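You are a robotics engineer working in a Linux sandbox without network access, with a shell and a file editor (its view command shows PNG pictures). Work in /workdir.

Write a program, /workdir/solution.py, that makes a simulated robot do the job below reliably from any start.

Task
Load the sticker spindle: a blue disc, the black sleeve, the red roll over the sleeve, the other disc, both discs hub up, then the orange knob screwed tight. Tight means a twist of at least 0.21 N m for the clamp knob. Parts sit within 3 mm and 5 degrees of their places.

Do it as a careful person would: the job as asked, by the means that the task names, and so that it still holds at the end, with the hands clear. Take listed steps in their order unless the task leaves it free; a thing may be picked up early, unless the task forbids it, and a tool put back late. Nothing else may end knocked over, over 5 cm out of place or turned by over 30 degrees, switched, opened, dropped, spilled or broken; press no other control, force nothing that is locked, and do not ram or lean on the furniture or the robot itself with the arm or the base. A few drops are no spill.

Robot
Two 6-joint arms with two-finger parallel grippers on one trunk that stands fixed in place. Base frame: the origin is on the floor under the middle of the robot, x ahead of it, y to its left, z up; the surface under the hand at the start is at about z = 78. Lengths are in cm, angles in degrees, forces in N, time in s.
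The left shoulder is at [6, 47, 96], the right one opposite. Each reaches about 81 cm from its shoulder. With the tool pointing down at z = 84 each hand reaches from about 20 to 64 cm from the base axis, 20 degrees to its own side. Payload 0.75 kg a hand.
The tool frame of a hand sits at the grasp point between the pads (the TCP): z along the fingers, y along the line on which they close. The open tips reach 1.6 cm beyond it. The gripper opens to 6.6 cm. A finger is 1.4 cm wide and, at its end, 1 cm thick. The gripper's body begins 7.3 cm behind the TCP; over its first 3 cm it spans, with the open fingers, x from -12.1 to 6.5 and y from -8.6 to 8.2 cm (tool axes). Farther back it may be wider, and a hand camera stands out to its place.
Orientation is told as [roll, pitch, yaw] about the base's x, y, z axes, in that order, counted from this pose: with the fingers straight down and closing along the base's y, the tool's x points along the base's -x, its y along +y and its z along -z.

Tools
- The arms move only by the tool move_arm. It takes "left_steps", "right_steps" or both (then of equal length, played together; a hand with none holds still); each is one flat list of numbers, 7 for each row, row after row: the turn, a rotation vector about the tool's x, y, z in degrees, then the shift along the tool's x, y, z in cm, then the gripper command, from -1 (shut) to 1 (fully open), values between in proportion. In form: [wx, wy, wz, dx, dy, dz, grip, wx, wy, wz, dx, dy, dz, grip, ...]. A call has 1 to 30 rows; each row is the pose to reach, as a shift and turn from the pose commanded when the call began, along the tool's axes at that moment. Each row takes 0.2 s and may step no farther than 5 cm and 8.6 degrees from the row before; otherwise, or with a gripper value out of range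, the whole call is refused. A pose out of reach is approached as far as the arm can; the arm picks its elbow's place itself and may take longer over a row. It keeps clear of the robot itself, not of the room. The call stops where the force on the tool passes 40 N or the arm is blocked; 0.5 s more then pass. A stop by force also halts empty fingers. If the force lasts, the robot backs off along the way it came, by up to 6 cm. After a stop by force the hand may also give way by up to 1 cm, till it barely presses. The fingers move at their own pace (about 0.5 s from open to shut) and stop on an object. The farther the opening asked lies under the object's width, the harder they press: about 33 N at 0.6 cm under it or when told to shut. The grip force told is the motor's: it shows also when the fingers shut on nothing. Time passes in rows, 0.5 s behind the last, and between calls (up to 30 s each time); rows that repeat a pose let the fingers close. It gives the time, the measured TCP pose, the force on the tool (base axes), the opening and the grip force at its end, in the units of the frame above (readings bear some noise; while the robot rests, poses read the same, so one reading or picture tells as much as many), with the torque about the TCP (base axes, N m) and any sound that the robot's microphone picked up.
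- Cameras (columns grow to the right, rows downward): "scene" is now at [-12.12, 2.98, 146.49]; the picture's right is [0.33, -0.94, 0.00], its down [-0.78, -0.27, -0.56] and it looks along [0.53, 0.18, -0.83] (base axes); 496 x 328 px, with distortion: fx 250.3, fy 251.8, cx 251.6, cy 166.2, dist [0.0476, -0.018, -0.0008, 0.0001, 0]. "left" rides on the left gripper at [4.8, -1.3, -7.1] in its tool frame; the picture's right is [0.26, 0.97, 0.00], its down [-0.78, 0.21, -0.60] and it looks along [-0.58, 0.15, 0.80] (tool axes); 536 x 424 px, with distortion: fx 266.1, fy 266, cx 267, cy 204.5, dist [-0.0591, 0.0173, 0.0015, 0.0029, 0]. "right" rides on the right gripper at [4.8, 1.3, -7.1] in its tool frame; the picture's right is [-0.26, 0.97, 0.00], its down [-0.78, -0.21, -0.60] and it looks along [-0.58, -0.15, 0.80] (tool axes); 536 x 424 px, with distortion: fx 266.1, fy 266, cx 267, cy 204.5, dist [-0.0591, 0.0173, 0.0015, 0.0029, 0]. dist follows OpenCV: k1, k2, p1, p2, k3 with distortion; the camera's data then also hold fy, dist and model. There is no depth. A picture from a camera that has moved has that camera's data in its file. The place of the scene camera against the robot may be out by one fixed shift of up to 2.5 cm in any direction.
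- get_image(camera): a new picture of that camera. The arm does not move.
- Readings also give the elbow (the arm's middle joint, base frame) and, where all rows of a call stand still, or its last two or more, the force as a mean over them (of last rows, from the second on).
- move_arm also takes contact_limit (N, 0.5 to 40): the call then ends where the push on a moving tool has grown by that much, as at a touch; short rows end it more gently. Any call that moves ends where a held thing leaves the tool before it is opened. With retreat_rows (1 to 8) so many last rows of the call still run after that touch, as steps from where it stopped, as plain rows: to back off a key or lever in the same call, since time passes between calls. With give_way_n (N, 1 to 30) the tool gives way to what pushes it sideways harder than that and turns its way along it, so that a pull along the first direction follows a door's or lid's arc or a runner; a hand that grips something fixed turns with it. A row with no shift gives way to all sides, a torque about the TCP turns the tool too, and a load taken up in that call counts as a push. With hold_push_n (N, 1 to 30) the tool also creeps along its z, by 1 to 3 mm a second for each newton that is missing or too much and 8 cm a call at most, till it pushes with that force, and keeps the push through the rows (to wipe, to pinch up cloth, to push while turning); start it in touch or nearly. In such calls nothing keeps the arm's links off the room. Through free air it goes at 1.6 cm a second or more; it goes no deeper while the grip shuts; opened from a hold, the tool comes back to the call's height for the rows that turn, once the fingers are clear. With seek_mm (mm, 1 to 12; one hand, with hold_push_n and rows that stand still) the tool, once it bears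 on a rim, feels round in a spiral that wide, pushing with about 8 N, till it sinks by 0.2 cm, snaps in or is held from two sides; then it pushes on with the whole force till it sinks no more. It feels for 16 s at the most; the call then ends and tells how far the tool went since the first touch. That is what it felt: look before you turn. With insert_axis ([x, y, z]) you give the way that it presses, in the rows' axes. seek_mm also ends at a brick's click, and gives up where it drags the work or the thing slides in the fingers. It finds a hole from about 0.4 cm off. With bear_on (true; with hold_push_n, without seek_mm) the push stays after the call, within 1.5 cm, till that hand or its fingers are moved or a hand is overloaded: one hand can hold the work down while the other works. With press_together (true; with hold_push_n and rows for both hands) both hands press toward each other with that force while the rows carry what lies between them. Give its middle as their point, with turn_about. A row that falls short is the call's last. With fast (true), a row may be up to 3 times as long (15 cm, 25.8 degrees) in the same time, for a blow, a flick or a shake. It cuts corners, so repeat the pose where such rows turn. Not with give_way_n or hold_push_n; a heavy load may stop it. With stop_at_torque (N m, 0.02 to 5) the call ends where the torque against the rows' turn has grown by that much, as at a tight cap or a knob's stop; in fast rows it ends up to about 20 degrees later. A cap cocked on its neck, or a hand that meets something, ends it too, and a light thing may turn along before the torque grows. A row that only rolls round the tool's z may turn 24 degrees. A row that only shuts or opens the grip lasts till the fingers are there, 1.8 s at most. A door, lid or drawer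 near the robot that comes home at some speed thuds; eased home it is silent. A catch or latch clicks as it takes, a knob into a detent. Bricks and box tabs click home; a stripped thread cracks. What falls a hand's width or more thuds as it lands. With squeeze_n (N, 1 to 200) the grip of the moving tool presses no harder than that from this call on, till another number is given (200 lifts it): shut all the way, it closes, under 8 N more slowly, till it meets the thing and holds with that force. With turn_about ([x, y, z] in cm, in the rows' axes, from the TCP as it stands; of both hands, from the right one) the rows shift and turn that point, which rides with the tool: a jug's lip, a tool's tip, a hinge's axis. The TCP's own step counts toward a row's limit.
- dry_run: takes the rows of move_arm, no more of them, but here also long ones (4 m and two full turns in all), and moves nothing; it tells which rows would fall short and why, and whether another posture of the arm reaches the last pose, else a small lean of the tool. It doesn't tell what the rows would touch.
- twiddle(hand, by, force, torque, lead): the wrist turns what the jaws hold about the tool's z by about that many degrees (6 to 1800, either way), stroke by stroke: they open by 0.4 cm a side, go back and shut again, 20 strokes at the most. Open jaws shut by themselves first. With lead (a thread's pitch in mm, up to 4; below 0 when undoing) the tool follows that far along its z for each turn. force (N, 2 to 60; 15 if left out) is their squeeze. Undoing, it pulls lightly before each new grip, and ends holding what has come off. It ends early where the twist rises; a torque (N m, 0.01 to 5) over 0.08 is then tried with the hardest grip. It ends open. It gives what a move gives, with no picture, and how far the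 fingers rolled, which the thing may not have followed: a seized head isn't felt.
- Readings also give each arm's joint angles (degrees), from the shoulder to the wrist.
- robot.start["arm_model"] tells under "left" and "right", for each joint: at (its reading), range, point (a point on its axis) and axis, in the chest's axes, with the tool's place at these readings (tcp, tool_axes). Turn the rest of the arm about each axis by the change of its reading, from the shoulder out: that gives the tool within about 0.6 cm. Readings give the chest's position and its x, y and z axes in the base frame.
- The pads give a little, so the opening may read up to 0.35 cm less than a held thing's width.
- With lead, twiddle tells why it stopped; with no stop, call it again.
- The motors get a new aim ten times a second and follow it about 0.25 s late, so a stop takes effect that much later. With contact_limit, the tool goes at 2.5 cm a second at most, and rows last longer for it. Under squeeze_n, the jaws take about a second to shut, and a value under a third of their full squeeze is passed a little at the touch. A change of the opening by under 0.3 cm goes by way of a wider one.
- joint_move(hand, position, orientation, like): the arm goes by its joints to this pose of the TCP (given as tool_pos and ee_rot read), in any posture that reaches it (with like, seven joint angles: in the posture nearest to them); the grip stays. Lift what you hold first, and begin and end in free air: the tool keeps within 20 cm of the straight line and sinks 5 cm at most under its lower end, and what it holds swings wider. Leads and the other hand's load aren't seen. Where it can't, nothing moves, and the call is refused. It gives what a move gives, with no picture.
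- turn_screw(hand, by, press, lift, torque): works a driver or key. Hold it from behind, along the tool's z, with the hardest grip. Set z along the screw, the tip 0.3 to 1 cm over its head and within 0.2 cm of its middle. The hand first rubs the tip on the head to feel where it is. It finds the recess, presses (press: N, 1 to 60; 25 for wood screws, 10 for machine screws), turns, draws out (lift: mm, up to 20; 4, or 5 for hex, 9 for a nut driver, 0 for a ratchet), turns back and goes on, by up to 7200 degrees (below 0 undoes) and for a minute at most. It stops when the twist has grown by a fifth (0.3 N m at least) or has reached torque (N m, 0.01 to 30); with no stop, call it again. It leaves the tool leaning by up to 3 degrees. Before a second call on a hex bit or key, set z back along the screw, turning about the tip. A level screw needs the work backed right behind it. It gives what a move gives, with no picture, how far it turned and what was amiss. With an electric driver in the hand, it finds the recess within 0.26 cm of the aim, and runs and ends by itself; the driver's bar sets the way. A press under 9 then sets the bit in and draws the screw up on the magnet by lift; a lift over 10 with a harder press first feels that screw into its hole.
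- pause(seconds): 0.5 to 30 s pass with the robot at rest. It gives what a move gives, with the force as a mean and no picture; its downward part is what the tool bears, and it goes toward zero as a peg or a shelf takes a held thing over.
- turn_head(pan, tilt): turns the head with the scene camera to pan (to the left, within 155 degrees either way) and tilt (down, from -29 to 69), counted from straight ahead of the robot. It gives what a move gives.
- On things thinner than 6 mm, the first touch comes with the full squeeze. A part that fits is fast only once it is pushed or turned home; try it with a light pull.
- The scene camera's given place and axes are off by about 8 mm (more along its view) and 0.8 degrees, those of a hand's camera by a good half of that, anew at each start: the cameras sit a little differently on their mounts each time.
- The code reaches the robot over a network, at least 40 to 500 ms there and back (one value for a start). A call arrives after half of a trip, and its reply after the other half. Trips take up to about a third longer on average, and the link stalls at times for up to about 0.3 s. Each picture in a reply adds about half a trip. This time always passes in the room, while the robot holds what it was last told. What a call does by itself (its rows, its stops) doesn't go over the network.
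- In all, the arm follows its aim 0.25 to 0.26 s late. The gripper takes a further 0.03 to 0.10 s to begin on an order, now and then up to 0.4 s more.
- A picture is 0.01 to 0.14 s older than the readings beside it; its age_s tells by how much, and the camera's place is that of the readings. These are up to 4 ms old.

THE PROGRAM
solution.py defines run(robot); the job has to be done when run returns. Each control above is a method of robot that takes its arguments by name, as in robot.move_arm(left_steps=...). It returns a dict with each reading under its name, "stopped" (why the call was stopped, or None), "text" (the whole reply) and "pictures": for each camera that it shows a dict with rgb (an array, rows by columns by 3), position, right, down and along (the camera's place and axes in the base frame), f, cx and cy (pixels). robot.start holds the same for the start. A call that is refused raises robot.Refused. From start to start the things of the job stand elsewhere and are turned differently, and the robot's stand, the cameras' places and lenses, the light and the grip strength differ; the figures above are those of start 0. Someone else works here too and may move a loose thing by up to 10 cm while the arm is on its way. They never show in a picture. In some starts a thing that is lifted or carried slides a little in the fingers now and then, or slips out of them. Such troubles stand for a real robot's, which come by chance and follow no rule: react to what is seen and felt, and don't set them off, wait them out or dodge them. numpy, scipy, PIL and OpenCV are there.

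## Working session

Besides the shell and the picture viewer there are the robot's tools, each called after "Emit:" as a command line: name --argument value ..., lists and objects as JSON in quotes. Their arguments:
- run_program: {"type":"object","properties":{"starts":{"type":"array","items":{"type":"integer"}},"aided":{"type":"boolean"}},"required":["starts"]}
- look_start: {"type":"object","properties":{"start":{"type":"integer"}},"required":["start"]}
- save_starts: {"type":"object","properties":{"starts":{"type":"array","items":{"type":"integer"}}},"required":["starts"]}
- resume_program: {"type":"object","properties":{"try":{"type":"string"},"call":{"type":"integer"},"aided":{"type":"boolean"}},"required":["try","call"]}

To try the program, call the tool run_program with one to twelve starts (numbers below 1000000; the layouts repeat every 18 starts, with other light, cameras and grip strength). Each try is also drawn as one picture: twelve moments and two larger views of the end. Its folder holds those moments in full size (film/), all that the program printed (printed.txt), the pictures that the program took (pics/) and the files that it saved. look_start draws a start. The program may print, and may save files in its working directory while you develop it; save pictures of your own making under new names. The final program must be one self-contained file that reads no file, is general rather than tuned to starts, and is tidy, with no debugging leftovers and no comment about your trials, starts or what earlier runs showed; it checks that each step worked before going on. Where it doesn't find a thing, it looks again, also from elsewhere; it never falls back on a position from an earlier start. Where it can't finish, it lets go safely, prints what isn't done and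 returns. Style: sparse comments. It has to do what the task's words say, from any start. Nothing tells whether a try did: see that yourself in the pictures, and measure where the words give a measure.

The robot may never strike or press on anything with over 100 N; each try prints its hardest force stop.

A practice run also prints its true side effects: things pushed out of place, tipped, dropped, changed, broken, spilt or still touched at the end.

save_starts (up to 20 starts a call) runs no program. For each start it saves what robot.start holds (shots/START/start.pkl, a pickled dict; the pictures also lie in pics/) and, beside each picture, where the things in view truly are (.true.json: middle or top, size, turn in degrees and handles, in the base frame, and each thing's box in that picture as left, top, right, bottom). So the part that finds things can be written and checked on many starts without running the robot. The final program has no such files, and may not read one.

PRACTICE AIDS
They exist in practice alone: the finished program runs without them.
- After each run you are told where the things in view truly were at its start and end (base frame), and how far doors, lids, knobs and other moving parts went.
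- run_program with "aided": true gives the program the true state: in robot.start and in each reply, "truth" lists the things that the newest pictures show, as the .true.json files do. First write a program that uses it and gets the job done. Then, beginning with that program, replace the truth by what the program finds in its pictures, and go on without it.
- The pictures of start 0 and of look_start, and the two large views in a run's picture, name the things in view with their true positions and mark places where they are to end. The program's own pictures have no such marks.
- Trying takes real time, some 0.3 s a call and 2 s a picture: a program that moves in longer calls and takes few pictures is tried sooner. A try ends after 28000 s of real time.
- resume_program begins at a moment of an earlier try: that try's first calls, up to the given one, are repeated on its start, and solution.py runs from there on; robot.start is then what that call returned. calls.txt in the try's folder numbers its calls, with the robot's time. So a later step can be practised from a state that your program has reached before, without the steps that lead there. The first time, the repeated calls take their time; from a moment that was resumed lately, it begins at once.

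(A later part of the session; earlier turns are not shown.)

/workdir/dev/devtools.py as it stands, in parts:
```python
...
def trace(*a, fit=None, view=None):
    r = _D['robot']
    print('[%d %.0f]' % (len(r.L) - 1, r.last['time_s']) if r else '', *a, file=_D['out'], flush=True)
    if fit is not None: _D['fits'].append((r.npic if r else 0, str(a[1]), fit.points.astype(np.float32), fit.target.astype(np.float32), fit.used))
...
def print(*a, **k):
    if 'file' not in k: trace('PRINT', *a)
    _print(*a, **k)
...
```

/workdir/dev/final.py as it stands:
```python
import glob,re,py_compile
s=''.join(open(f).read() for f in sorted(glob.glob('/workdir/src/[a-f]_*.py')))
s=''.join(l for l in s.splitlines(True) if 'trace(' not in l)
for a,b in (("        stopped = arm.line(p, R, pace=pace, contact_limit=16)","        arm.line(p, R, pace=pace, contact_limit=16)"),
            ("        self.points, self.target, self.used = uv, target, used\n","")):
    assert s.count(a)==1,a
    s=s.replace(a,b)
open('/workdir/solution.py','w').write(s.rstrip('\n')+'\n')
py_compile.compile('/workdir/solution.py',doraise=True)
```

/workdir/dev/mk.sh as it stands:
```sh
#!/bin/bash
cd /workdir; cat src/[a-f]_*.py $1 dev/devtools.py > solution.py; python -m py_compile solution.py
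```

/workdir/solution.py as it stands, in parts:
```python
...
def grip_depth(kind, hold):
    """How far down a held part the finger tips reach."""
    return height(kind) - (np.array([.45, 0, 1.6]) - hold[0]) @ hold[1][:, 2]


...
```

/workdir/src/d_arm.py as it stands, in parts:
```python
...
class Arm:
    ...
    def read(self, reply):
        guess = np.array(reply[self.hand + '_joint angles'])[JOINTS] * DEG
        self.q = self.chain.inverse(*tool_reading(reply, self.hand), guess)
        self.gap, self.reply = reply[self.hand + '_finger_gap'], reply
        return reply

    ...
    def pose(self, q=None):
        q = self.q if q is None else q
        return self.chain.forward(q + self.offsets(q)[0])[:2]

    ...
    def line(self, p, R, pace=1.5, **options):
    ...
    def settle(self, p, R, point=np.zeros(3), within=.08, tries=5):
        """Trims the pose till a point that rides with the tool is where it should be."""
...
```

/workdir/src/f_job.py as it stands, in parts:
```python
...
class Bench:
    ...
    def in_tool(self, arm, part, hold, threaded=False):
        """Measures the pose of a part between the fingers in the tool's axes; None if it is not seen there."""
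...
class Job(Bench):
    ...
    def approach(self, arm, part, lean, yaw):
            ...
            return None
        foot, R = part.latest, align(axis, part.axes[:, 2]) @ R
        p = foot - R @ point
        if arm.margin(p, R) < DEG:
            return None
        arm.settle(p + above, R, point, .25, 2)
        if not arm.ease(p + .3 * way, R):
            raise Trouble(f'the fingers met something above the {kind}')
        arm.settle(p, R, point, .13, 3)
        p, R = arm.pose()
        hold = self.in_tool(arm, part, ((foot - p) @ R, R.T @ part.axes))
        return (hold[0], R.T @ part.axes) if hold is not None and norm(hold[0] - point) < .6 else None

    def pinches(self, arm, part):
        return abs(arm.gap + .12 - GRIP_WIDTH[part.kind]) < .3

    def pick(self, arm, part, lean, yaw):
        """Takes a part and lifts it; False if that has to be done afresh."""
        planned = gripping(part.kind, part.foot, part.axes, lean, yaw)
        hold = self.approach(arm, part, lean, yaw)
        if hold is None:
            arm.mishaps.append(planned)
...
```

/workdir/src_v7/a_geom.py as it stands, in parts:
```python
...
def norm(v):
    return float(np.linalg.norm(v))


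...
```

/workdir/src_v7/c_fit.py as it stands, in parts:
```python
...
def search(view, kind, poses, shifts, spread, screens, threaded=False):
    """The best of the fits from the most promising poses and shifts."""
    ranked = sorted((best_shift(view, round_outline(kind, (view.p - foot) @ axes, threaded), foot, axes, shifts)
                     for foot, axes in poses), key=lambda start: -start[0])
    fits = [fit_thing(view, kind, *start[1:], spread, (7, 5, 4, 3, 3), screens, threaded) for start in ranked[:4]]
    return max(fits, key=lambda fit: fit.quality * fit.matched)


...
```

```bash
cd /workdir && cp -r src src_v8 && python - <<'E'
f='src/f_job.py'; s=open(f).read()
a="""        arm.settle(p, R, point, .13, 3)
        p, R = arm.pose()
        hold = self.in_tool(arm, part, ((foot - p) @ R, R.T @ part.axes))
        return (hold[0], R.T @ part.axes) if hold is not None and norm(hold[0] - point) < .6 else None
"""
b="""        arm.settle(p, R, point, .13, 3)
        for _ in range(4):
            p, R = arm.pose()
            hold = self.in_tool(arm, part, ((foot - p) @ R, R.T @ part.axes))
            if hold is None or norm(hold[0] - point) > .6:
                return None
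            tips_on_flange = kind == 'disc' and R @ (hold[0] - point) @ axis > .03
            if not tips_on_flange:
                return hold[0], R.T @ part.axes
            trace('  tips on flange')
            arm.line(p + .15 * axis, R)
        return None
"""
assert s.count(a)==1
open(f,'w').write(s.replace(a,b))
E
sh dev/mk.sh
```

```text
(no output)
```

Emit:
run_program --starts '[6,13,23,75,82,78,86,11,12,143,10,5]'

```text
start 6: the program ran to its end; ended at 431 s after 236 calls; force stops 0; side effects: none; picture: runs/047_start6/film.png
truly, at the start (base frame, cm): guide disc middle [30.6, 25.7, 78.9], turned 117.0 degrees; core sleeve middle [45.5, -7.1, 80.2], turned 64.0 degrees; sticker roll middle [37.4, 0.9, 80.8], turned -75.0 degrees; guide disc middle [44.9, 25.3, 78.9], turned 13.0 degrees; clamp knob middle [29.1, 3.4, 78.9], turned -104.0 degrees; parcel scale tare button middle [52.6, -5.0, 84.4], slid to -0.0 (shut 0.0, open 0.2); parcel scale middle [64.5, 1.0, 97.0], turned -90.0 degrees; rubber stamp middle [61.0, -26.0, 90.9], turned -80.0 degrees
truly, at the end (base frame, cm): guide disc middle [37.2, 12.5, 80.3], turned 117.0 degrees; sticker roll middle [37.2, 12.4, 82.6], turned -61.0 degrees; guide disc middle [37.2, 12.5, 86.5], turned -3.0 degrees; clamp knob middle [37.2, 12.5, 88.3], turned -97.0 degrees; rubber stamp middle [61.0, -26.0, 90.9], turned -80.0 degrees
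truly, parts that move: parcel scale tare button slides from 0 (shut) to 2 (open) mm: -0 at the start, -0 to -0 on the way, -0 at the end; mode dial turns from -40 (shut) to 40 (open) degrees: -40 at the start, -40 to -40 on the way, -40 at the end; undo key slides from 0 (shut) to 3 (open) mm: -0 at the start, -0 to -0 on the way, -0 at the end; feed key slides from 0 (shut) to 3 (open) mm: -0 at the start, -0 to -0 on the way, -0 at the end
The spindle is loaded and the knob is tight.

start 13: the program ran to its end; ended at 420 s after 246 calls; force stops 0; side effects: none; picture: runs/047_start13/film.png
truly, at the start (base frame, cm): guide disc middle [34.3, 21.5, 78.9], turned -132.0 degrees; core sleeve middle [30.7, 12.1, 80.2], turned 87.0 degrees; sticker roll middle [34.3, -9.8, 80.8], turned -117.0 degrees; guide disc middle [47.4, 16.7, 78.9], turned 21.0 degrees; clamp knob middle [27.3, -5.5, 78.9], turned -99.0 degrees; parcel scale tare button middle [52.6, -15.0, 84.4], slid to -0.0 (shut 0.0, open 0.2); parcel scale middle [64.5, -9.0, 97.0], turned -90.0 degrees; rubber stamp middle [61.0, -36.0, 90.9], turned -80.0 degrees
truly, at the end (base frame, cm): guide disc middle [37.3, 2.5, 86.5], turned -148.0 degrees; sticker roll middle [37.3, 2.6, 82.6], turned -135.0 degrees; guide disc middle [37.2, 2.5, 80.3], turned -12.0 degrees; clamp knob middle [37.2, 2.5, 88.3], turned -92.0 degrees; parcel scale tare button middle [52.6, -15.0, 84.4], slid to -0.0 (shut 0.0, open 0.2); rubber stamp middle [61.0, -36.0, 90.9], turned -80.0 degrees
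truly, parts that move: parcel scale tare button slides from 0 (shut) to 2 (open) mm: -0 at the start, -0 to -0 on the way, -0 at the end; mode dial turns from -40 (shut) to 40 (open) degrees: -40 at the start, -40 to -40 on the way, -40 at the end; feed key slides from 0 (shut) to 3 (open) mm: -0 at the start, -0 to -0 on the way, -0 at the end; undo key slides from 0 (shut) to 3 (open) mm: -0 at the start, -0 to -0 on the way, -0 at the end; print key slides from 0 (shut) to 3 (open) mm: -0 at the start, -0 to -0 on the way, -0 at the end
The spindle is loaded and the knob is tight.

start 23: the program ran to its end; ended at 413 s after 268 calls; force stops 0; side effects: none; picture: runs/047_start23/film.png
truly, at the start (base frame, cm): guide disc middle [26.7, -9.3, 78.9], turned -38.0 degrees; core sleeve middle [44.4, -27.2, 80.2], turned 21.0 degrees; sticker roll middle [30.3, -24.3, 80.8], turned 146.0 degrees; guide disc middle [32.2, 15.1, 78.9], turned -163.0 degrees; clamp knob middle [45.5, -13.4, 78.9], turned -155.0 degrees; parcel scale tare button middle [52.6, -30.0, 84.4], slid to -0.0 (shut 0.0, open 0.2); rubber stamp middle [61.0, -51.0, 90.9], turned -80.0 degrees; parcel scale middle [64.5, -24.0, 97.0], turned -90.0 degrees
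truly, at the end (base frame, cm): guide disc middle [37.2, -12.5, 80.3], turned -38.0 degrees; core sleeve middle [37.3, -12.5, 83.4], turned 35.0 degrees; sticker roll middle [37.3, -12.5, 82.6], turned 146.0 degrees; guide disc middle [37.2, -12.5, 86.5], turned 179.0 degrees; clamp knob middle [37.2, -12.5, 88.3], turned 48.0 degrees; parcel scale tare button middle [52.6, -30.0, 84.4], slid to -0.0 (shut 0.0, open 0.2)
truly, parts that move: parcel scale tare button slides from 0 (shut) to 2 (open) mm: -0 at the start, -0 to -0 on the way, -0 at the end; feed key slides from 0 (shut) to 3 (open) mm: -0 at the start, -0 to -0 on the way, -0 at the end
The spindle is loaded and the knob is tight.

start 75: the program ran to its end; ended at 460 s after 259 calls; force stops 0; side effects: none; picture: runs/047_start75/film.png
truly, at the start (base frame, cm): guide disc middle [34.1, 11.9, 78.9], turned -85.0 degrees; core sleeve middle [51.3, 7.3, 80.2], turned 89.0 degrees; sticker roll middle [35.0, -16.0, 80.8], turned -152.0 degrees; guide disc middle [46.5, 15.8, 78.9], turned -167.0 degrees; clamp knob middle [27.0, -6.6, 78.9], turned 104.0 degrees; parcel scale tare button middle [52.6, -20.0, 84.4], slid to -0.0 (shut 0.0, open 0.2)
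truly, at the end (base frame, cm): guide disc middle [37.2, -2.5, 80.3], turned -103.0 degrees; sticker roll middle [37.2, -2.6, 82.6], turned -136.0 degrees; guide disc middle [37.2, -2.6, 86.5], turned 163.0 degrees; clamp knob middle [37.2, -2.5, 88.3], turned 82.0 degrees; parcel scale tare button middle [52.6, -20.0, 84.4], slid to -0.0 (shut 0.0, open 0.2)
truly, parts that move: parcel scale tare button slides from 0 (shut) to 2 (open) mm: -0 at the start, -0 to -0 on the way, -0 at the end; feed key slides from 0 (shut) to 3 (open) mm: -0 at the start, -0 to -0 on the way, -0 at the end; mode dial turns from -40 (shut) to 40 (open) degrees: -40 at the start, -40 to -40 on the way, -40 at the end; undo key slides from 0 (shut) to 3 (open) mm: -0 at the start, -0 to -0 on the way, -0 at the end; printer lid turns from 0 (shut) to 105 (open) degrees: -0 at the start, -0 to -0 on the way, -0 at the end; print key slides from 0 (shut) to 3 (open) mm: -0 at the start, -0 to -0 on the way, -0 at the end
The spindle is loaded and the knob is tight.

start 82: the program ran to its end; ended at 370 s after 243 calls; force stops 0; side effects: none; picture: runs/047_start82/film.png
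truly, at the start (base frame, cm): guide disc middle [28.9, -4.4, 78.9], turned -10.0 degrees; core sleeve middle [45.3, -8.3, 80.2], turned 178.0 degrees; sticker roll middle [53.3, -5.4, 80.8], turned -26.0 degrees; guide disc middle [34.9, 13.1, 78.9], turned 91.0 degrees; clamp knob middle [31.7, -21.3, 78.9], turned -68.0 degrees; parcel scale tare button middle [52.6, -30.0, 84.4], slid to -0.0 (shut 0.0, open 0.2); parcel scale middle [64.5, -24.0, 97.0], turned -90.0 degrees; rubber stamp middle [61.0, -51.0, 90.9], turned -80.0 degrees
truly, at the end (base frame, cm): guide disc middle [37.2, -12.5, 80.3], turned -27.0 degrees; core sleeve middle [37.2, -12.5, 83.4], turned -178.0 degrees; sticker roll middle [37.1, -12.5, 82.6], turned -28.0 degrees; guide disc middle [37.2, -12.6, 86.5], turned 80.0 degrees; clamp knob middle [37.2, -12.5, 88.3], turned -85.0 degrees; parcel scale tare button middle [52.6, -30.0, 84.4], slid to -0.0 (shut 0.0, open 0.2)
truly, parts that move: parcel scale tare button slides from 0 (shut) to 2 (open) mm: -0 at the start, -0 to -0 on the way, -0 at the end; feed key slides from 0 (shut) to 3 (open) mm: -0 at the start, -0 to -0 on the way, -0 at the end; mode dial turns from -40 (shut) to 40 (open) degrees: -40 at the start, -40 to -40 on the way, -40 at the end; undo key slides from 0 (shut) to 3 (open) mm: -0 at the start, -0 to -0 on the way, -0 at the end; printer lid turns from 0 (shut) to 105 (open) degrees: -0 at the start, -0 to -0 on the way, -0 at the end; print key slides from 0 (shut) to 3 (open) mm: -0 at the start, -0 to -0 on the way, -0 at the end
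The spindle is loaded and the knob is tight.

start 78: the program ran to its end; ended at 324 s after 225 calls; force stops 0; side effects: none; picture: runs/047_start78/film.png
truly, at the start (base frame, cm): guide disc middle [30.6, 25.7, 78.9], turned 117.0 degrees; core sleeve middle [45.5, -7.1, 80.2], turned 64.0 degrees; sticker roll middle [37.4, 0.9, 80.8], turned -75.0 degrees; guide disc middle [44.9, 25.3, 78.9], turned 13.0 degrees; clamp knob middle [29.1, 3.4, 78.9], turned -104.0 degrees; parcel scale tare button middle [52.6, -5.0, 84.4], slid to -0.0 (shut 0.0, open 0.2); rubber stamp middle [61.0, -26.0, 90.9], turned -80.0 degrees; parcel scale middle [64.5, 1.0, 97.0], turned -90.0 degrees
truly, at the end (base frame, cm): guide disc middle [37.2, 12.5, 80.3], turned 120.0 degrees; sticker roll middle [37.3, 12.6, 82.6], turned -60.0 degrees; guide disc middle [37.3, 12.5, 86.5], turned -2.0 degrees; clamp knob middle [37.2, 12.5, 88.3], turned -80.0 degrees; rubber stamp middle [61.0, -26.0, 90.9], turned -80.0 degrees
truly, parts that move: parcel scale tare button slides from 0 (shut) to 2 (open) mm: -0 at the start, -0 to -0 on the way, -0 at the end; mode dial turns from -40 (shut) to 40 (open) degrees: -40 at the start, -40 to -40 on the way, -40 at the end; undo key slides from 0 (shut) to 3 (open) mm: -0 at the start, -0 to -0 on the way, -0 at the end; feed key slides from 0 (shut) to 3 (open) mm: -0 at the start, -0 to -0 on the way, -0 at the end
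The spindle is loaded and the knob is tight.

start 86: the program ran to its end; ended at 562 s after 311 calls; force stops 0; side effects: none; picture: runs/047_start86/film.png
truly, at the start (base frame, cm): guide disc middle [46.2, 22.7, 78.9], turned 69.0 degrees; core sleeve middle [37.1, 22.9, 80.2], turned 141.0 degrees; sticker roll middle [53.3, -4.8, 80.8], turned 79.0 degrees; guide disc middle [56.1, 35.3, 78.9], turned -164.0 degrees; clamp knob middle [56.1, 21.6, 78.9], turned 145.0 degrees; parcel scale tare button middle [62.6, -5.0, 84.4], slid to -0.0 (shut 0.0, open 0.2)
truly, at the end (base frame, cm): guide disc middle [47.2, 12.5, 80.3], turned 54.0 degrees; sticker roll middle [47.2, 12.5, 82.6], turned 150.0 degrees; guide disc middle [47.2, 12.4, 86.5], turned 170.0 degrees; clamp knob middle [47.2, 12.5, 88.3], turned 11.0 degrees
truly, parts that move: parcel scale tare button slides from 0 (shut) to 2 (open) mm: -0 at the start, -0 to -0 on the way, -0 at the end; undo key slides from 0 (shut) to 3 (open) mm: -0 at the start, -0 to -0 on the way, -0 at the end; mode dial turns from -40 (shut) to 40 (open) degrees: -40 at the start, -40 to -40 on the way, -40 at the end; print key slides from 0 (shut) to 3 (open) mm: -0 at the start, -0 to -0 on the way, -0 at the end; terminal power switch turns from -12 (shut) to 12 (open) degrees: 12 at the start, 12 to 12 on the way, 12 at the end; feed key slides from 0 (shut) to 3 (open) mm: -0 at the start, -0 to -0 on the way, -0 at the end
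Trying again: a lift stopped in row 4 (left hand): the held thing left the tool; the commanded pose is now the measured one
Trying again: a lift stopped in row 4 (right hand): the held thing left the tool; the commanded pose is now the measured one
The spindle is loaded and the knob is tight.

start 11: the program ran to its end; ended at 364 s after 244 calls; force stops 0; side effects: none; picture: runs/047_start11/film.png
truly, at the start (base frame, cm): guide disc middle [36.5, 16.4, 78.9], turned 154.0 degrees; core sleeve middle [51.2, 11.4, 80.2], turned 165.0 degrees; sticker roll middle [44.5, -8.3, 80.8], turned 27.0 degrees; guide disc middle [43.1, 30.2, 78.9], turned -163.0 degrees; clamp knob middle [36.7, -9.8, 78.9], turned -151.0 degrees; parcel scale tare button middle [57.6, -15.0, 84.4], slid to -0.0 (shut 0.0, open 0.2)
truly, at the end (base frame, cm): guide disc middle [42.2, 2.5, 80.3], turned 154.0 degrees; sticker roll middle [42.2, 2.6, 82.6], turned 44.0 degrees; guide disc middle [42.2, 2.5, 86.5], turned -179.0 degrees; clamp knob middle [42.2, 2.5, 88.3], turned -161.0 degrees
truly, parts that move: parcel scale tare button slides from 0 (shut) to 2 (open) mm: -0 at the start, -0 to -0 on the way, -0 at the end; mode dial turns from -40 (shut) to 40 (open) degrees: -40 at the start, -40 to -40 on the way, -40 at the end; feed key slides from 0 (shut) to 3 (open) mm: -0 at the start, -0 to -0 on the way, -0 at the end; undo key slides from 0 (shut) to 3 (open) mm: -0 at the start, -0 to -0 on the way, -0 at the end
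The spindle is loaded and the knob is tight.

start 12: the program ran to its end; ended at 376 s after 249 calls; force stops 0; side effects: none; picture: runs/047_start12/film.png
truly, at the start (base frame, cm): guide disc middle [38.8, 20.9, 78.9], turned -160.0 degrees; core sleeve middle [32.8, 2.7, 80.2], turned -179.0 degrees; sticker roll middle [38.3, 9.0, 80.8], turned -6.0 degrees; guide disc middle [50.5, 13.0, 78.9], turned -1.0 degrees; clamp knob middle [46.2, -22.5, 78.9], turned -42.0 degrees; parcel scale tare button middle [57.6, -20.0, 84.4], slid to -0.0 (shut 0.0, open 0.2); parcel scale middle [69.5, -14.0, 97.0], turned -90.0 degrees
truly, at the end (base frame, cm): guide disc middle [42.2, -2.5, 86.5], turned -174.0 degrees; sticker roll middle [42.3, -2.6, 82.6], turned -18.0 degrees; guide disc middle [42.2, -2.5, 80.3], turned -31.0 degrees; clamp knob middle [42.2, -2.5, 88.3], turned -83.0 degrees
truly, parts that move: parcel scale tare button slides from 0 (shut) to 2 (open) mm: -0 at the start, -0 to -0 on the way, -0 at the end; mode dial turns from -40 (shut) to 40 (open) degrees: -40 at the start, -40 to -40 on the way, -40 at the end; feed key slides from 0 (shut) to 3 (open) mm: -0 at the start, -0 to -0 on the way, -0 at the end; undo key slides from 0 (shut) to 3 (open) mm: -0 at the start, -0 to -0 on the way, -0 at the end; print key slides from 0 (shut) to 3 (open) mm: -0 at the start, -0 to -0 on the way, -0 at the end
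The spindle is loaded and the knob is tight.

start 143: the program ran to its end; ended at 371 s after 250 calls; force stops 0; side effects: none; picture: runs/047_start143/film.png
truly, at the start (base frame, cm): guide disc middle [30.4, 36.0, 78.9], turned 39.0 degrees; core sleeve middle [36.7, -5.6, 80.2], turned 167.0 degrees; sticker roll middle [43.5, 1.7, 80.8], turned 45.0 degrees; guide disc middle [43.2, 33.1, 78.9], turned -14.0 degrees; clamp knob middle [32.2, 3.1, 78.9], turned -10.0 degrees; parcel scale tare button middle [52.6, -5.0, 84.4], slid to -0.0 (shut 0.0, open 0.2); parcel scale middle [64.5, 1.0, 97.0], turned -90.0 degrees
truly, at the end (base frame, cm): guide disc middle [37.2, 12.5, 86.5], turned 24.0 degrees; sticker roll middle [37.3, 12.6, 82.6], turned 30.0 degrees; guide disc middle [37.2, 12.5, 80.3], turned -43.0 degrees; clamp knob middle [37.2, 12.5, 88.3], turned -114.0 degrees
truly, parts that move: parcel scale tare button slides from 0 (shut) to 2 (open) mm: -0 at the start, -0 to -0 on the way, -0 at the end; mode dial turns from -40 (shut) to 40 (open) degrees: -40 at the start, -40 to -40 on the way, -40 at the end; undo key slides from 0 (shut) to 3 (open) mm: -0 at the start, -0 to -0 on the way, -0 at the end; print key slides from 0 (shut) to 3 (open) mm: -0 at the start, -0 to -0 on the way, -0 at the end; feed key slides from 0 (shut) to 3 (open) mm: -0 at the start, -0 to -0 on the way, -0 at the end
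Trying again: a lift stopped in row 6 (left hand): the held thing left the tool; the commanded pose is now the measured one
The spindle is loaded and the knob is tight.

start 10: the program ran to its end; ended at 350 s after 237 calls; force stops 0; side effects: none; picture: runs/047_start10/film.png
truly, at the start (base frame, cm): guide disc middle [28.9, -4.4, 78.9], turned -10.0 degrees; core sleeve middle [45.3, -8.3, 80.2], turned 178.0 degrees; sticker roll middle [53.3, -5.4, 80.8], turned -26.0 degrees; guide disc middle [34.9, 13.1, 78.9], turned 91.0 degrees; clamp knob middle [31.7, -21.3, 78.9], turned -68.0 degrees; parcel scale tare button middle [52.6, -30.0, 84.4], slid to -0.0 (shut 0.0, open 0.2); parcel scale middle [64.5, -24.0, 97.0], turned -90.0 degrees
truly, at the end (base frame, cm): guide disc middle [37.2, -12.5, 80.3], turned -26.0 degrees; core sleeve middle [37.2, -12.5, 83.4], turned 178.0 degrees; sticker roll middle [37.3, -12.5, 82.6], turned -26.0 degrees; guide disc middle [37.2, -12.5, 86.5], turned 87.0 degrees; clamp knob middle [37.2, -12.5, 88.3], turned -141.0 degrees; parcel scale tare button middle [52.6, -30.0, 84.4], slid to -0.0 (shut 0.0, open 0.2)
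truly, parts that move: parcel scale tare button slides from 0 (shut) to 2 (open) mm: -0 at the start, -0 to -0 on the way, -0 at the end; mode dial turns from -40 (shut) to 40 (open) degrees: -40 at the start, -40 to -40 on the way, -40 at the end; undo key slides from 0 (shut) to 3 (open) mm: -0 at the start, -0 to -0 on the way, -0 at the end; printer lid turns from 0 (shut) to 105 (open) degrees: -0 at the start, -0 to -0 on the way, -0 at the end; print key slides from 0 (shut) to 3 (open) mm: -0 at the start, -0 to -0 on the way, -0 at the end; feed key slides from 0 (shut) to 3 (open) mm: -0 at the start, -0 to -0 on the way, -0 at the end
The spindle is loaded and the knob is tight.

start 5: the program ran to its end; ended at 385 s after 237 calls; force stops 0; side effects: none; picture: runs/047_start5/film.png
truly, at the start (base frame, cm): guide disc middle [26.7, -9.3, 78.9], turned -38.0 degrees; core sleeve middle [44.4, -27.2, 80.2], turned 21.0 degrees; sticker roll middle [30.3, -24.3, 80.8], turned 146.0 degrees; guide disc middle [32.2, 15.1, 78.9], turned -163.0 degrees; clamp knob middle [45.5, -13.4, 78.9], turned -155.0 degrees; parcel scale tare button middle [52.6, -30.0, 84.4], slid to -0.0 (shut 0.0, open 0.2)
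truly, at the end (base frame, cm): guide disc middle [37.3, -12.5, 80.3], turned -67.0 degrees; core sleeve middle [37.2, -12.5, 83.4], turned 5.0 degrees; sticker roll middle [37.3, -12.5, 82.6], turned 146.0 degrees; guide disc middle [37.2, -12.5, 86.5], turned -179.0 degrees; clamp knob middle [37.2, -12.5, 88.3], turned 28.0 degrees; parcel scale tare button middle [52.6, -30.0, 84.4], slid to -0.0 (shut 0.0, open 0.2)
truly, parts that move: parcel scale tare button slides from 0 (shut) to 2 (open) mm: -0 at the start, -0 to -0 on the way, -0 at the end; feed key slides from 0 (shut) to 3 (open) mm: -0 at the start, -0 to -0 on the way, -0 at the end
The spindle is loaded and the knob is tight.
```

```bash
cd /workdir && grep -B1 -A2 "tips on flange" runs/047_*/trace.txt | cut -c1-170; for r in 86 143; do echo == $r; grep -B5 -A8 "PRINT Trying" runs/047_start$r/trace.txt | cut -c1-170; done
```

```text
runs/047_start10/trace.txt-[30 57] in hand disc q 1.00 cover 0.84 [0.33 0.11 2.05] [ 0.09  0.03 -0.04] [-0.03 -0.11  0.  ] gap 4.39
runs/047_start10/trace.txt:[30 57]   tips on flange
runs/047_start10/trace.txt-[32 59] in hand disc q 1.00 cover 0.84 [0.27 0.11 2.1 ] [0.09 0.01 0.02] [-0.01 -0.12  0.  ] gap 4.39
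runs/047_start10/trace.txt:[32 59]   tips on flange
runs/047_start10/trace.txt-[34 60] in hand disc q 0.99 cover 0.84 [0.3  0.1  2.29] [0.1  0.03 0.02] [ 0.   -0.14  0.  ] gap 4.39
runs/047_start10/trace.txt-[37 63] in hand disc q 0.99 cover 0.75 [ 0.31 -0.01  2.3 ] [ 0.01 -0.01  0.02] [ 0.38 -0.13  0.  ] gap 2.27
--
runs/047_start13/trace.txt-[142 231] in hand disc q 0.95 cover 0.83 [ 0.09 -0.03  2.09] [-0.07 -0.07 -0.01] [-0.19 -0.2  -0.  ] gap 4.38
runs/047_start13/trace.txt:[142 231]   tips on flange
runs/047_start13/trace.txt-[144 233] in hand disc q 0.95 cover 0.84 [ 0.14 -0.06  2.23] [ 0.03 -0.05  0.01] [-0.19 -0.04 -0.  ] gap 4.38
runs/047_start13/trace.txt-[147 236] in hand disc q 0.89 cover 0.73 [0.18 0.01 2.26] [0.04 0.01 0.03] [-0.31  0.04 -0.  ] gap 2.28
--
runs/047_start143/trace.txt-[144 200] in hand disc q 0.99 cover 0.83 [0.3  0.13 2.05] [ 0.05  0.05 -0.02] [-0.13  0.1  -0.  ] gap 4.41
runs/047_start143/trace.txt:[144 200]   tips on flange
runs/047_start143/trace.txt-[146 201] in hand disc q 0.96 cover 0.85 [0.59 0.1  2.25] [ 0.04  0.04 -0.02] [-0.16  0.14  0.  ] gap 4.41
runs/047_start143/trace.txt-[149 203] in hand disc q 0.88 cover 0.74 [0.62 0.02 2.26] [0.03 0.02 0.02] [ 0.04  0.34 -0.  ] gap 2.23
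--
runs/047_start23/trace.txt-[130 180] in hand disc q 1.00 cover 0.84 [0.76 0.18 2.21] [ 0.07  0.1  -0.02] [-0.13 -0.44  0.08] gap 4.4
runs/047_start23/trace.txt:[130 180]   tips on flange
runs/047_start23/trace.txt-[132 182] in hand disc q 0.73 cover 0.85 [0.88 0.01 2.55] [0.01 0.   0.22] [ 0.4  -0.33 -0.23] gap 4.4
runs/047_start23/trace.txt-[135 185] in hand disc q 0.99 cover 0.80 [1.42 0.03 3.06] [0.53 0.03 0.51] [-0.94 -1.17  0.54] gap 2.18
--
runs/047_start23/trace.txt-[149 205] in hand disc q 1.00 cover 0.83 [0.7  0.01 2.18] [0.03 0.03 0.02] [-0.1  -0.49  0.05] gap 4.39
runs/047_start23/trace.txt:[149 205]   tips on flange
runs/047_start23/trace.txt-[151 207] in hand disc q 1.00 cover 0.83 [0.82 0.01 2.3 ] [0.02 0.02 0.01] [-0.1  -0.41  0.05] gap 4.39
runs/047_start23/trace.txt-[154 210] in hand disc q 1.00 cover 0.80 [1.12 0.01 2.79] [0.3  0.01 0.49] [-0.51 -0.27  0.29] gap 2.23
--
runs/047_start5/trace.txt-[30 58] in hand disc q 0.99 cover 0.83 [ 0.08 -0.02  2.05] [-0.19 -0.06 -0.06] [ 0.03 -0.24  0.  ] gap 4.39
runs/047_start5/trace.txt:[30 58]   tips on flange
runs/047_start5/trace.txt-[32 60] in hand disc q 1.00 cover 0.84 [ 0.05 -0.11  2.13] [-0.24 -0.02 -0.02] [ 0.1  -0.27 -0.  ] gap 4.39
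runs/047_start5/trace.txt-[35 63] in hand disc q 1.00 cover 0.70 [ 0.08 -0.02  2.16] [ 0.03 -0.02  0.03] [-0.11 -0.25 -0.  ] gap 2.29
--
runs/047_start5/trace.txt-[129 186] in hand disc q 0.97 cover 0.85 [0.92 0.06 2.15] [ 0.17  0.01 -0.19] [-0.03 -0.63  0.02] gap 4.4
runs/047_start5/trace.txt:[129 186]   tips on flange
runs/047_start5/trace.txt-[131 188] in hand disc q 0.96 cover 0.87 [1.1  0.04 2.28] [ 0.17 -0.01 -0.14] [-0.06 -0.55  0.04] gap 4.4
runs/047_start5/trace.txt-[134 192] in hand disc q 0.99 cover 0.79 [ 1.18 -0.    2.33] [ 0.07 -0.    0.05] [-0.04 -0.44  0.02] gap 2.24
--
runs/047_start6/trace.txt-[32 66] in hand disc q 0.98 cover 0.83 [0.17 0.07 2.08] [-0.09 -0.01 -0.05] [-0.44 -0.45 -0.  ] gap 4.39
runs/047_start6/trace.txt:[32 66]   tips on flange
runs/047_start6/trace.txt-[34 68] in hand disc q 0.96 cover 0.85 [0.35 0.15 2.38] [-0.07  0.02 -0.06] [-0.41 -0.39  0.  ] gap 4.39
runs/047_start6/trace.txt-[37 72] in hand disc q 0.92 cover 0.76 [0.37 0.01 2.4 ] [0.02 0.01 0.01] [ 0.03 -0.24  0.  ] gap 2.22
--
runs/047_start78/trace.txt-[32 55] in hand disc q 0.95 cover 0.84 [ 0.29 -0.03  2.11] [ 0.02  0.05 -0.03] [-0.31 -0.33 -0.  ] gap 4.41
runs/047_start78/trace.txt:[32 55]   tips on flange
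runs/047_start78/trace.txt-[34 56] in hand disc q 0.96 cover 0.84 [0.35 0.01 2.31] [ 0.05  0.04 -0.03] [-0.37 -0.23 -0.  ] gap 4.41
runs/047_start78/trace.txt-[37 58] in hand disc q 0.88 cover 0.73 [ 0.35 -0.01  2.34] [-0.01 -0.01  0.03] [-0.37 -0.23 -0.  ] gap 2.26
== 86
[98 166] route roll 3.38 left [ 36. -45. -60.] None
[100 170] left roll loose q 1.00 cover 0.46 [0.06 0.1  0.04]
[102 173] left roll loose q 0.91 cover 0.86 [-0.01  0.01 -0.03]
[106 178] in hand roll q 0.93 cover 0.96 [2.15 0.02 3.68] [ 0.08  0.04 -0.02] [ 0.08 -0.14 -0.06] gap 6.59
[108 183] STOP stopped in row 4 (left hand): the held thing left the tool; the comman []
[108 183] PRINT Trying again: a lift stopped in row 4 (left hand): the held thing left the tool; the commanded pose is now the measured one
[115 198] right roll lost q 0.92 cover 1.00 [8.46 6.6  0.13]
[115 198]    surprise roll lost
[115 198] right disc fitted q 0.89 cover 0.49 [-0.17  0.19  0.02]
[115 198] route roll 0.79 right [18. 45. 60.] [38.    2.   78.11]
[117 203] right sleeve fitted q 1.00 cover 0.61 [-0.12  0.21  0.21]
[117 203] right roll loose q 0.95 cover 0.85 [-0.03  0.03  0.18]
[117 203] right disc fitted q 0.89 cover 0.62 [-0.14  0.2  -0.04]
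[119 207] right roll loose q 0.88 cover 1.00 [-0.02 -0.06  0.15]
[125 216] in hand roll q 0.89 cover 0.95 [1.46 0.08 4.17] [ 0.03  0.05 -0.13] [ 0.18 -0.13 -0.06] gap 6.59
[127 221] STOP stopped in row 4 (right hand): the held thing left the tool; the comma []
[127 221] PRINT Trying again: a lift stopped in row 4 (right hand): the held thing left the tool; the commanded pose is now the measured one
[134 231] right sleeve fitted q 1.00 cover 0.34 [-0.04  0.1   0.01]
[134 231] right roll lost q 0.92 cover 1.00 [8.35 6.85 0.04]
[134 231]    surprise roll lost
[134 231] right disc fitted q 0.91 cover 0.57 [-0.03  0.14 -0.03]
[134 231] route roll 0.86 right [18. 15. 60.] [38.   2.  78.1]
[136 236] right roll loose q 0.97 cover 0.76 [-0.01 -0.01  0.1 ]
[138 240] right roll loose q 0.92 cover 1.00 [-0.   -0.03  0.09]
[141 244] in hand roll q 0.90 cover 0.96 [1.41 0.1  4.27] [ 0.03  0.02 -0.1 ] [ 0.22 -0.35 -0.07] gap 6.6
== 143
[83 119] left roll loose q 0.93 cover 1.00 [-0.01  0.06  0.03]
[85 121] left roll loose q 0.91 cover 1.00 [-0.06  0.05  0.09]
[92 130] in hand roll q 0.88 cover 0.93 [0.57 0.12 4.07] [ 0.06 -0.01 -0.08] [ 0.02 -0.15 -0.  ] gap 6.59
[95 133] in hand roll q 0.86 cover 0.84 [0.58 0.03 4.1 ] [0.   0.03 0.03] [-0.25 -0.12  0.03] gap 5.56
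[96 136] STOP stopped in row 6 (left hand): the held thing left the tool; the comman []
[96 136] PRINT Trying again: a lift stopped in row 6 (left hand): the held thing left the tool; the commanded pose is now the measured one
[101 140] left roll lost q 0.82 cover 1.00 [ 6.66 -5.14 -0.  ]
[101 140]    surprise roll lost
[101 140] left disc fitted q 1.00 cover 0.21 [ 0.1   0.02 -0.01]
[101 140] route roll 0.13 left [  6. -30. -45.] None
[103 143] left roll loose q 0.93 cover 1.00 [-0.08  0.01  0.03]
[105 145] left roll loose q 0.91 cover 1.00 [-0.05  0.01  0.06]
[109 150] in hand roll q 0.89 cover 0.93 [0.6  0.06 4.14] [ 0.04 -0.   -0.08] [ 0.   -0.04 -0.  ] gap 6.6
[112 152] in hand roll q 0.67 cover 0.82 [0.6 0.  4. ] [-0.01  0.   -0.14] [-0.16  0.17  0.02] gap 5.38
```

```bash
cd /workdir && grep -h "in hand\|route" runs/047_start23/trace.txt | cut -c1-150 | sed -n 22,52p; echo; python - <<'E'
import glob,re,numpy as np
np.set_printoptions(precision=2,suppress=True,linewidth=200)
# slides of discs between the pre-grip picture and the next two, with grip depth
out=[]
for f in sorted(glob.glob('runs/02[2-9]*/trace.txt')+glob.glob('runs/0[34]*/trace.txt')):
    L=[l for l in open(f) if 'in hand disc' in l or 'route disc' in l]
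    lean=None
    for i,l in enumerate(L):
        if 'route' in l: lean=float(re.search(r'(?:left|right) \[\s*(\S+)',l)[1]); continue
        m=re.match(r'\[(\d+) \d+\] in hand (\w+) q (\S+) cover \S+ \[(.*?)\] \[(.*?)\] \[(.*?)\] gap (\S+)',l)
        if float(m[7])>4 and i+1<len(L) and 'in hand' in L[i+1]:
            n=re.match(r'\[(\d+) \d+\] in hand (\w+) q (\S+) cover \S+ \[(.*?)\] \[(.*?)\] \[(.*?)\] gap (\S+)',L[i+1])
            if float(n[7])>4: continue
            h=np.array(m[4].split(),float); a=np.radians(lean); ax=np.array([-np.sin(a),0,-np.cos(a)])
            out.append((lean,1.8-(np.array([.45,0,1.6])-h)@ax,(np.array([1.05,0,1.7])-h)@ax,np.linalg.norm(np.array(n[5].split(),float)),f.split('/')[1],n[7]))
print(len(out))
for o in sorted(out,key=lambda o:-o[3])[:12]: print('%3.0f depth %.2f corner %.2f slide %.2f %s %s'%o)
print('leaned')
for o in sorted([o for o in out if o[0]>7],key=lambda o:o[2]): print('%3.0f depth %.2f corner %.2f slide %.2f %s %s'%o)
E
```

```text
[98 141] in hand roll q 0.92 cover 0.83 [0.25 0.02 4.37] [-0.01  0.01  0.  ] [-0.11 -0.14 -0.  ] gap 5.41
[101 144] in hand roll q 0.93 cover 0.83 [0.26 0.01 4.37] [ 0.    0.01 -0.01] [-0.05 -0.04 -0.  ] gap 5.41
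[107 150] in hand roll q 0.92 cover 0.83 [0.26 0.01 4.37] [-0.  0.  0.] [-0.04 -0.04 -0.  ] gap 5.41
[109 152] in hand roll q 0.94 cover 0.83 [0.26 0.01 4.37] [-0.  0. -0.] [-0.05 -0.05 -0.  ] gap 5.41
[112 155] in hand roll q 0.94 cover 0.83 [0.26 0.02 4.37] [-0.    0.01 -0.  ] [-0.07 -0.03 -0.  ] gap 5.41
[114 158] in hand roll q 0.93 cover 0.83 [0.26 0.01 4.36] [-0.  0. -0.] [-0.04 -0.01 -0.  ] gap 5.41
[116 161] in hand roll q 0.93 cover 0.74 [0.26 0.02 4.37] [-0.01  0.01  0.  ] [-0.1  -0.05 -0.  ] gap 5.41
[118 162] in hand roll q 0.92 cover 0.76 [0.26 0.02 4.37] [ 0.    0.01 -0.  ] [-0.1  0.  -0. ] gap 5.41
[122 168] route disc 2.20 right [30. 60. 45.] None
[130 180] in hand disc q 1.00 cover 0.84 [0.76 0.18 2.21] [ 0.07  0.1  -0.02] [-0.13 -0.44  0.08] gap 4.4
[132 182] in hand disc q 0.73 cover 0.85 [0.88 0.01 2.55] [0.01 0.   0.22] [ 0.4  -0.33 -0.23] gap 4.4
[135 185] in hand disc q 0.99 cover 0.80 [1.42 0.03 3.06] [0.53 0.03 0.51] [-0.94 -1.17  0.54] gap 2.18
[137 188] in hand disc q 0.99 cover 0.81 [1.42 0.03 3.05] [ 0.  0. -0.] [-0.05  0.15  0.02] gap 2.18
[141 196] route disc 2.20 right [30. 60. 45.] None
[149 205] in hand disc q 1.00 cover 0.83 [0.7  0.01 2.18] [0.03 0.03 0.02] [-0.1  -0.49  0.05] gap 4.39
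[151 207] in hand disc q 1.00 cover 0.83 [0.82 0.01 2.3 ] [0.02 0.02 0.01] [-0.1  -0.41  0.05] gap 4.39
[154 210] in hand disc q 1.00 cover 0.80 [1.12 0.01 2.79] [0.3  0.01 0.49] [-0.51 -0.27  0.29] gap 2.23
[156 213] in hand disc q 1.00 cover 0.80 [1.13 0.01 2.78] [-0.    0.01 -0.  ] [-0.5  -0.25  0.29] gap 2.23
[159 219] route disc 2.20 right [30. 60. 45.] None
[167 229] in hand disc q 1.00 cover 0.83 [0.88 0.05 2.26] [ 0.06  0.01 -0.01] [-0.1  -0.41  0.06] gap 4.42
[170 232] in hand disc q 1.00 cover 0.74 [ 0.71 -0.    2.15] [-0.18 -0.   -0.11] [-0.06 -1.01  0.03] gap 2.24
[172 235] in hand disc q 1.00 cover 0.74 [ 0.7  -0.    2.15] [-0. -0.  0.] [ 0.05 -0.03 -0.03] gap 2.24
[174 239] in hand disc q 1.00 cover 0.77 [0.92 0.01 2.47] [0.21 0.01 0.32] [-0.34 -0.01  0.19] gap 2.24
[176 241] in hand disc q 1.00 cover 0.80 [1.16 0.01 2.89] [0.24 0.   0.42] [-0.18  0.66  0.1 ] gap 2.24
[179 244] in hand disc q 1.00 cover 0.80 [1.16 0.01 2.89] [ 0.01  0.   -0.01] [-0.17  0.73  0.1 ] gap 2.24
[181 246] in hand disc q 1.00 cover 0.74 [1.16 0.01 2.9 ] [ 0.01 -0.    0.01] [-0.15  0.67  0.09] gap 2.24
[183 248] in hand disc q 0.98 cover 0.70 [1.16 0.01 2.9 ] [ 0.01  0.   -0.01] [-0.12  0.68  0.07] gap 2.24
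[185 250] in hand disc q 0.92 cover 0.70 [1.16 0.01 2.9 ] [ 0.01  0.   -0.  ] [-0.05  0.65  0.03] gap 2.24
[190 258] route knob 1.54 right [  6. 165.  45.] None
[197 271] in hand knob q 1.00 cover 1.00 [ 0.34 -0.1   2.34] [-0.05 -0.04  0.18] [ 0.32 -0.08 -0.03] gap 4.8
[200 274] in hand knob q 1.00 cover 0.75 [ 0.31 -0.03  2.24] [-0.03 -0.03 -0.1 ] [ 0.17 -0.54 -0.02] gap 2.61

186
  6 depth 1.13 corner 0.51 slide 2.51 035_start25 0.02
 30 depth 0.76 corner 0.65 slide 0.74 047_start23 2.18
 30 depth 1.01 corner 0.40 slide 0.57 047_start23 2.23
 12 depth 1.18 corner 0.40 slide 0.28 029_start3 2.2
  6 depth 1.06 corner 0.58 slide 0.26 022_start9 2.24
 12 depth 1.05 corner 0.52 slide 0.26 022_start3 2.21
 30 depth 1.01 corner 0.40 slide 0.21 047_start23 2.24
  0 depth 1.34 corner 0.36 slide 0.21 029_start5 2.26
 24 depth 1.02 corner 0.44 slide 0.17 047_start10 2.27
  6 depth 0.99 corner 0.65 slide 0.17 047_start11 2.27
  0 depth 1.19 corner 0.51 slide 0.16 047_start86 2.28
 30 depth 0.90 corner 0.51 slide 0.15 025_start82 2.26
leaned
 24 depth 1.29 corner 0.17 slide 0.02 025_start79 2.25
 30 depth 1.24 corner 0.18 slide 0.02 029_start5 2.23
 24 depth 1.26 corner 0.21 slide 0.04 022_start5 2.27
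 24 depth 1.23 corner 0.23 slide 0.05 022_start3 2.19
 18 depth 1.28 corner 0.24 slide 0.01 026_start12 2.29
 12 depth 1.33 corner 0.25 slide 0.01 025_start75 2.28
 18 depth 1.27 corner 0.25 slide 0.01 032_start12 2.31
 24 depth 1.21 corner 0.25 slide 0.04 031_start1 2.23
 24 depth 1.21 corner 0.25 slide 0.01 032_start10 2.28
 24 depth 1.21 corner 0.26 slide 0.08 026_start8 2.28
 12 depth 1.31 corner 0.26 slide 0.01 031_start3 2.22
 12 depth 1.31 corner 0.26 slide 0.05 029_start3 2.25
 12 depth 1.31 corner 0.27 slide 0.01 033_start22 2.26
 24 depth 1.19 corner 0.27 slide 0.01 033_start26 2.29
 12 depth 1.29 corner 0.29 slide 0.04 032_start3 2.25
 12 depth 1.28 corner 0.30 slide 0.04 032_start3 2.26
 12 depth 1.27 corner 0.30 slide 0.07 029_start4 2.28
 24 depth 1.15 corner 0.31 slide 0.05 029_start7 2.24
 24 depth 1.14 corner 0.32 slide 0.04 022_start1 2.22
 12 depth 1.24 corner 0.33 slide 0.02 026_start4 2.28
 30 depth 1.07 corner 0.34 slide 0.05 029_start10 2.3
 18 depth 1.18 corner 0.34 slide 0.01 023_start12 2.29
 24 depth 1.11 corner 0.35 slide 0.07 031_start1 2.24
 18 depth 1.16 corner 0.36 slide 0.08 022_start1 2.24
 30 depth 1.06 corner 0.36 slide 0.06 047_start82 2.26
 30 depth 1.03 corner 0.38 slide 0.03 022_start10 2.3
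 12 depth 1.19 corner 0.38 slide 0.07 047_start75 2.28
 18 depth 1.12 corner 0.40 slide 0.02 031_start12 2.28
 30 depth 1.01 corner 0.40 slide 0.21 047_start23 2.24
 12 depth 1.18 corner 0.40 slide 0.28 029_start3 2.2
 30 depth 1.01 corner 0.40 slide 0.57 047_start23 2.23
 24 depth 1.06 corner 0.41 slide 0.05 029_start8 2.24
 18 depth 1.11 corner 0.41 slide 0.09 047_start12 2.28
 18 depth 1.10 corner 0.42 slide 0.05 023_start12 2.29
 12 depth 1.15 corner 0.42 slide 0.06 024_start75 2.24
 12 depth 1.14 corner 0.43 slide 0.02 031_start4 2.31
 12 depth 1.14 corner 0.44 slide 0.05 024_start75 2.25
 24 depth 1.02 corner 0.44 slide 0.17 047_start10 2.27
 12 depth 1.13 corner 0.44 slide 0.05 022_start3 2.23
 24 depth 1.02 corner 0.44 slide 0.14 035_start61 2.21
 12 depth 1.11 corner 0.46 slide 0.05 025_start75 2.27
 18 depth 1.04 corner 0.48 slide 0.09 025_start84 2.28
 12 depth 1.09 corner 0.49 slide 0.00 031_start3 2.23
 18 depth 1.03 corner 0.49 slide 0.04 047_start12 2.3
 30 depth 0.92 corner 0.49 slide 0.02 025_start77 2.23
 30 depth 0.92 corner 0.50 slide 0.04 024_start82 2.27
 30 depth 0.91 corner 0.50 slide 0.07 029_start5 2.25
 12 depth 1.07 corner 0.51 slide 0.05 047_start75 2.22
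 24 depth 0.96 corner 0.51 slide 0.06 029_start8 2.28
 12 depth 1.07 corner 0.51 slide 0.05 032_start4 2.29
 30 depth 0.90 corner 0.51 slide 0.05 022_start5 2.25
 30 depth 0.90 corner 0.51 slide 0.15 025_start82 2.26
 12 depth 1.05 corner 0.52 slide 0.26 022_start3 2.21
 24 depth 0.94 corner 0.52 slide 0.07 033_start19 2.22
 12 depth 1.05 corner 0.53 slide 0.03 022_start2 2.22
 30 depth 0.89 corner 0.53 slide 0.09 047_start5 2.24
 24 depth 0.93 corner 0.53 slide 0.06 032_start8 2.27
 12 depth 1.04 corner 0.54 slide 0.06 031_start16 2.24
 24 depth 0.92 corner 0.54 slide 0.06 035_start25 2.27
 18 depth 0.98 corner 0.54 slide 0.02 024_start84 2.28
 12 depth 1.03 corner 0.55 slide 0.09 029_start2 2.23
 12 depth 1.01 corner 0.57 slide 0.04 024_start76 2.34
 18 depth 0.94 corner 0.58 slide 0.03 025_start84 2.28
 24 depth 0.88 corner 0.59 slide 0.03 032_start8 2.26
 12 depth 0.99 corner 0.59 slide 0.05 033_start21 2.25
 24 depth 0.87 corner 0.59 slide 0.03 024_start80 2.23
 24 depth 0.87 corner 0.60 slide 0.04 029_start1 2.23
 30 depth 0.81 corner 0.60 slide 0.04 032_start7 2.24
 24 depth 0.86 corner 0.60 slide 0.05 024_start79 2.22
 24 depth 0.85 corner 0.61 slide 0.11 029_start1 2.26
 30 depth 0.78 corner 0.63 slide 0.10 024_start77 2.23
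 18 depth 0.89 corner 0.63 slide 0.07 031_start12 2.26
 24 depth 0.82 corner 0.64 slide 0.07 035_start43 2.23
 12 depth 0.93 corner 0.65 slide 0.08 024_start76 2.27
 12 depth 0.93 corner 0.65 slide 0.03 033_start20 2.24
 30 depth 0.76 corner 0.65 slide 0.74 047_start23 2.18
 24 depth 0.80 corner 0.66 slide 0.02 022_start1 2.24
 12 depth 0.88 corner 0.69 slide 0.03 029_start4 2.31
 12 depth 0.88 corner 0.70 slide 0.11 032_start4 2.32
 18 depth 0.82 corner 0.70 slide 0.06 032_start12 2.3
 18 depth 0.80 corner 0.72 slide 0.02 024_start84 2.25
 24 depth 0.74 corner 0.72 slide 0.04 024_start80 2.25
 12 depth 0.84 corner 0.74 slide 0.04 031_start2 2.24
```

```bash
cd /workdir && python - <<'E'
f='src/f_job.py'; s=open(f).read()
a="tips_on_flange = kind == 'disc' and R @ (hold[0] - point) @ axis > .03"
assert s.count(a)==1
open(f,'w').write(s.replace(a,"tips_on_flange = kind == 'disc' and grip_depth(kind, hold) > 1.27"))
E
python dev/final.py && python dev/lint.py solution.py | grep -v "unused local"; diff dev/final_3.py solution.py; cp solution.py dev/final_4.py
```

```text
unused top {'run'}
unused attrs set()
unknown self attrs set()
long lines []
1345,1347c1345,1354
<         p, R = arm.pose()
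<         hold = self.in_tool(arm, part, ((foot - p) @ R, R.T @ part.axes))
<         return (hold[0], R.T @ part.axes) if hold is not None and norm(hold[0] - point) < .6 else None
---
>         for _ in range(4):
>             p, R = arm.pose()
>             hold = self.in_tool(arm, part, ((foot - p) @ R, R.T @ part.axes))
>             if hold is None or norm(hold[0] - point) > .6:
>                 return None
>             tips_on_flange = kind == 'disc' and grip_depth(kind, hold) > 1.27
>             if not tips_on_flange:
>                 return hold[0], R.T @ part.axes
>             arm.line(p + .15 * axis, R)
>         return None
```

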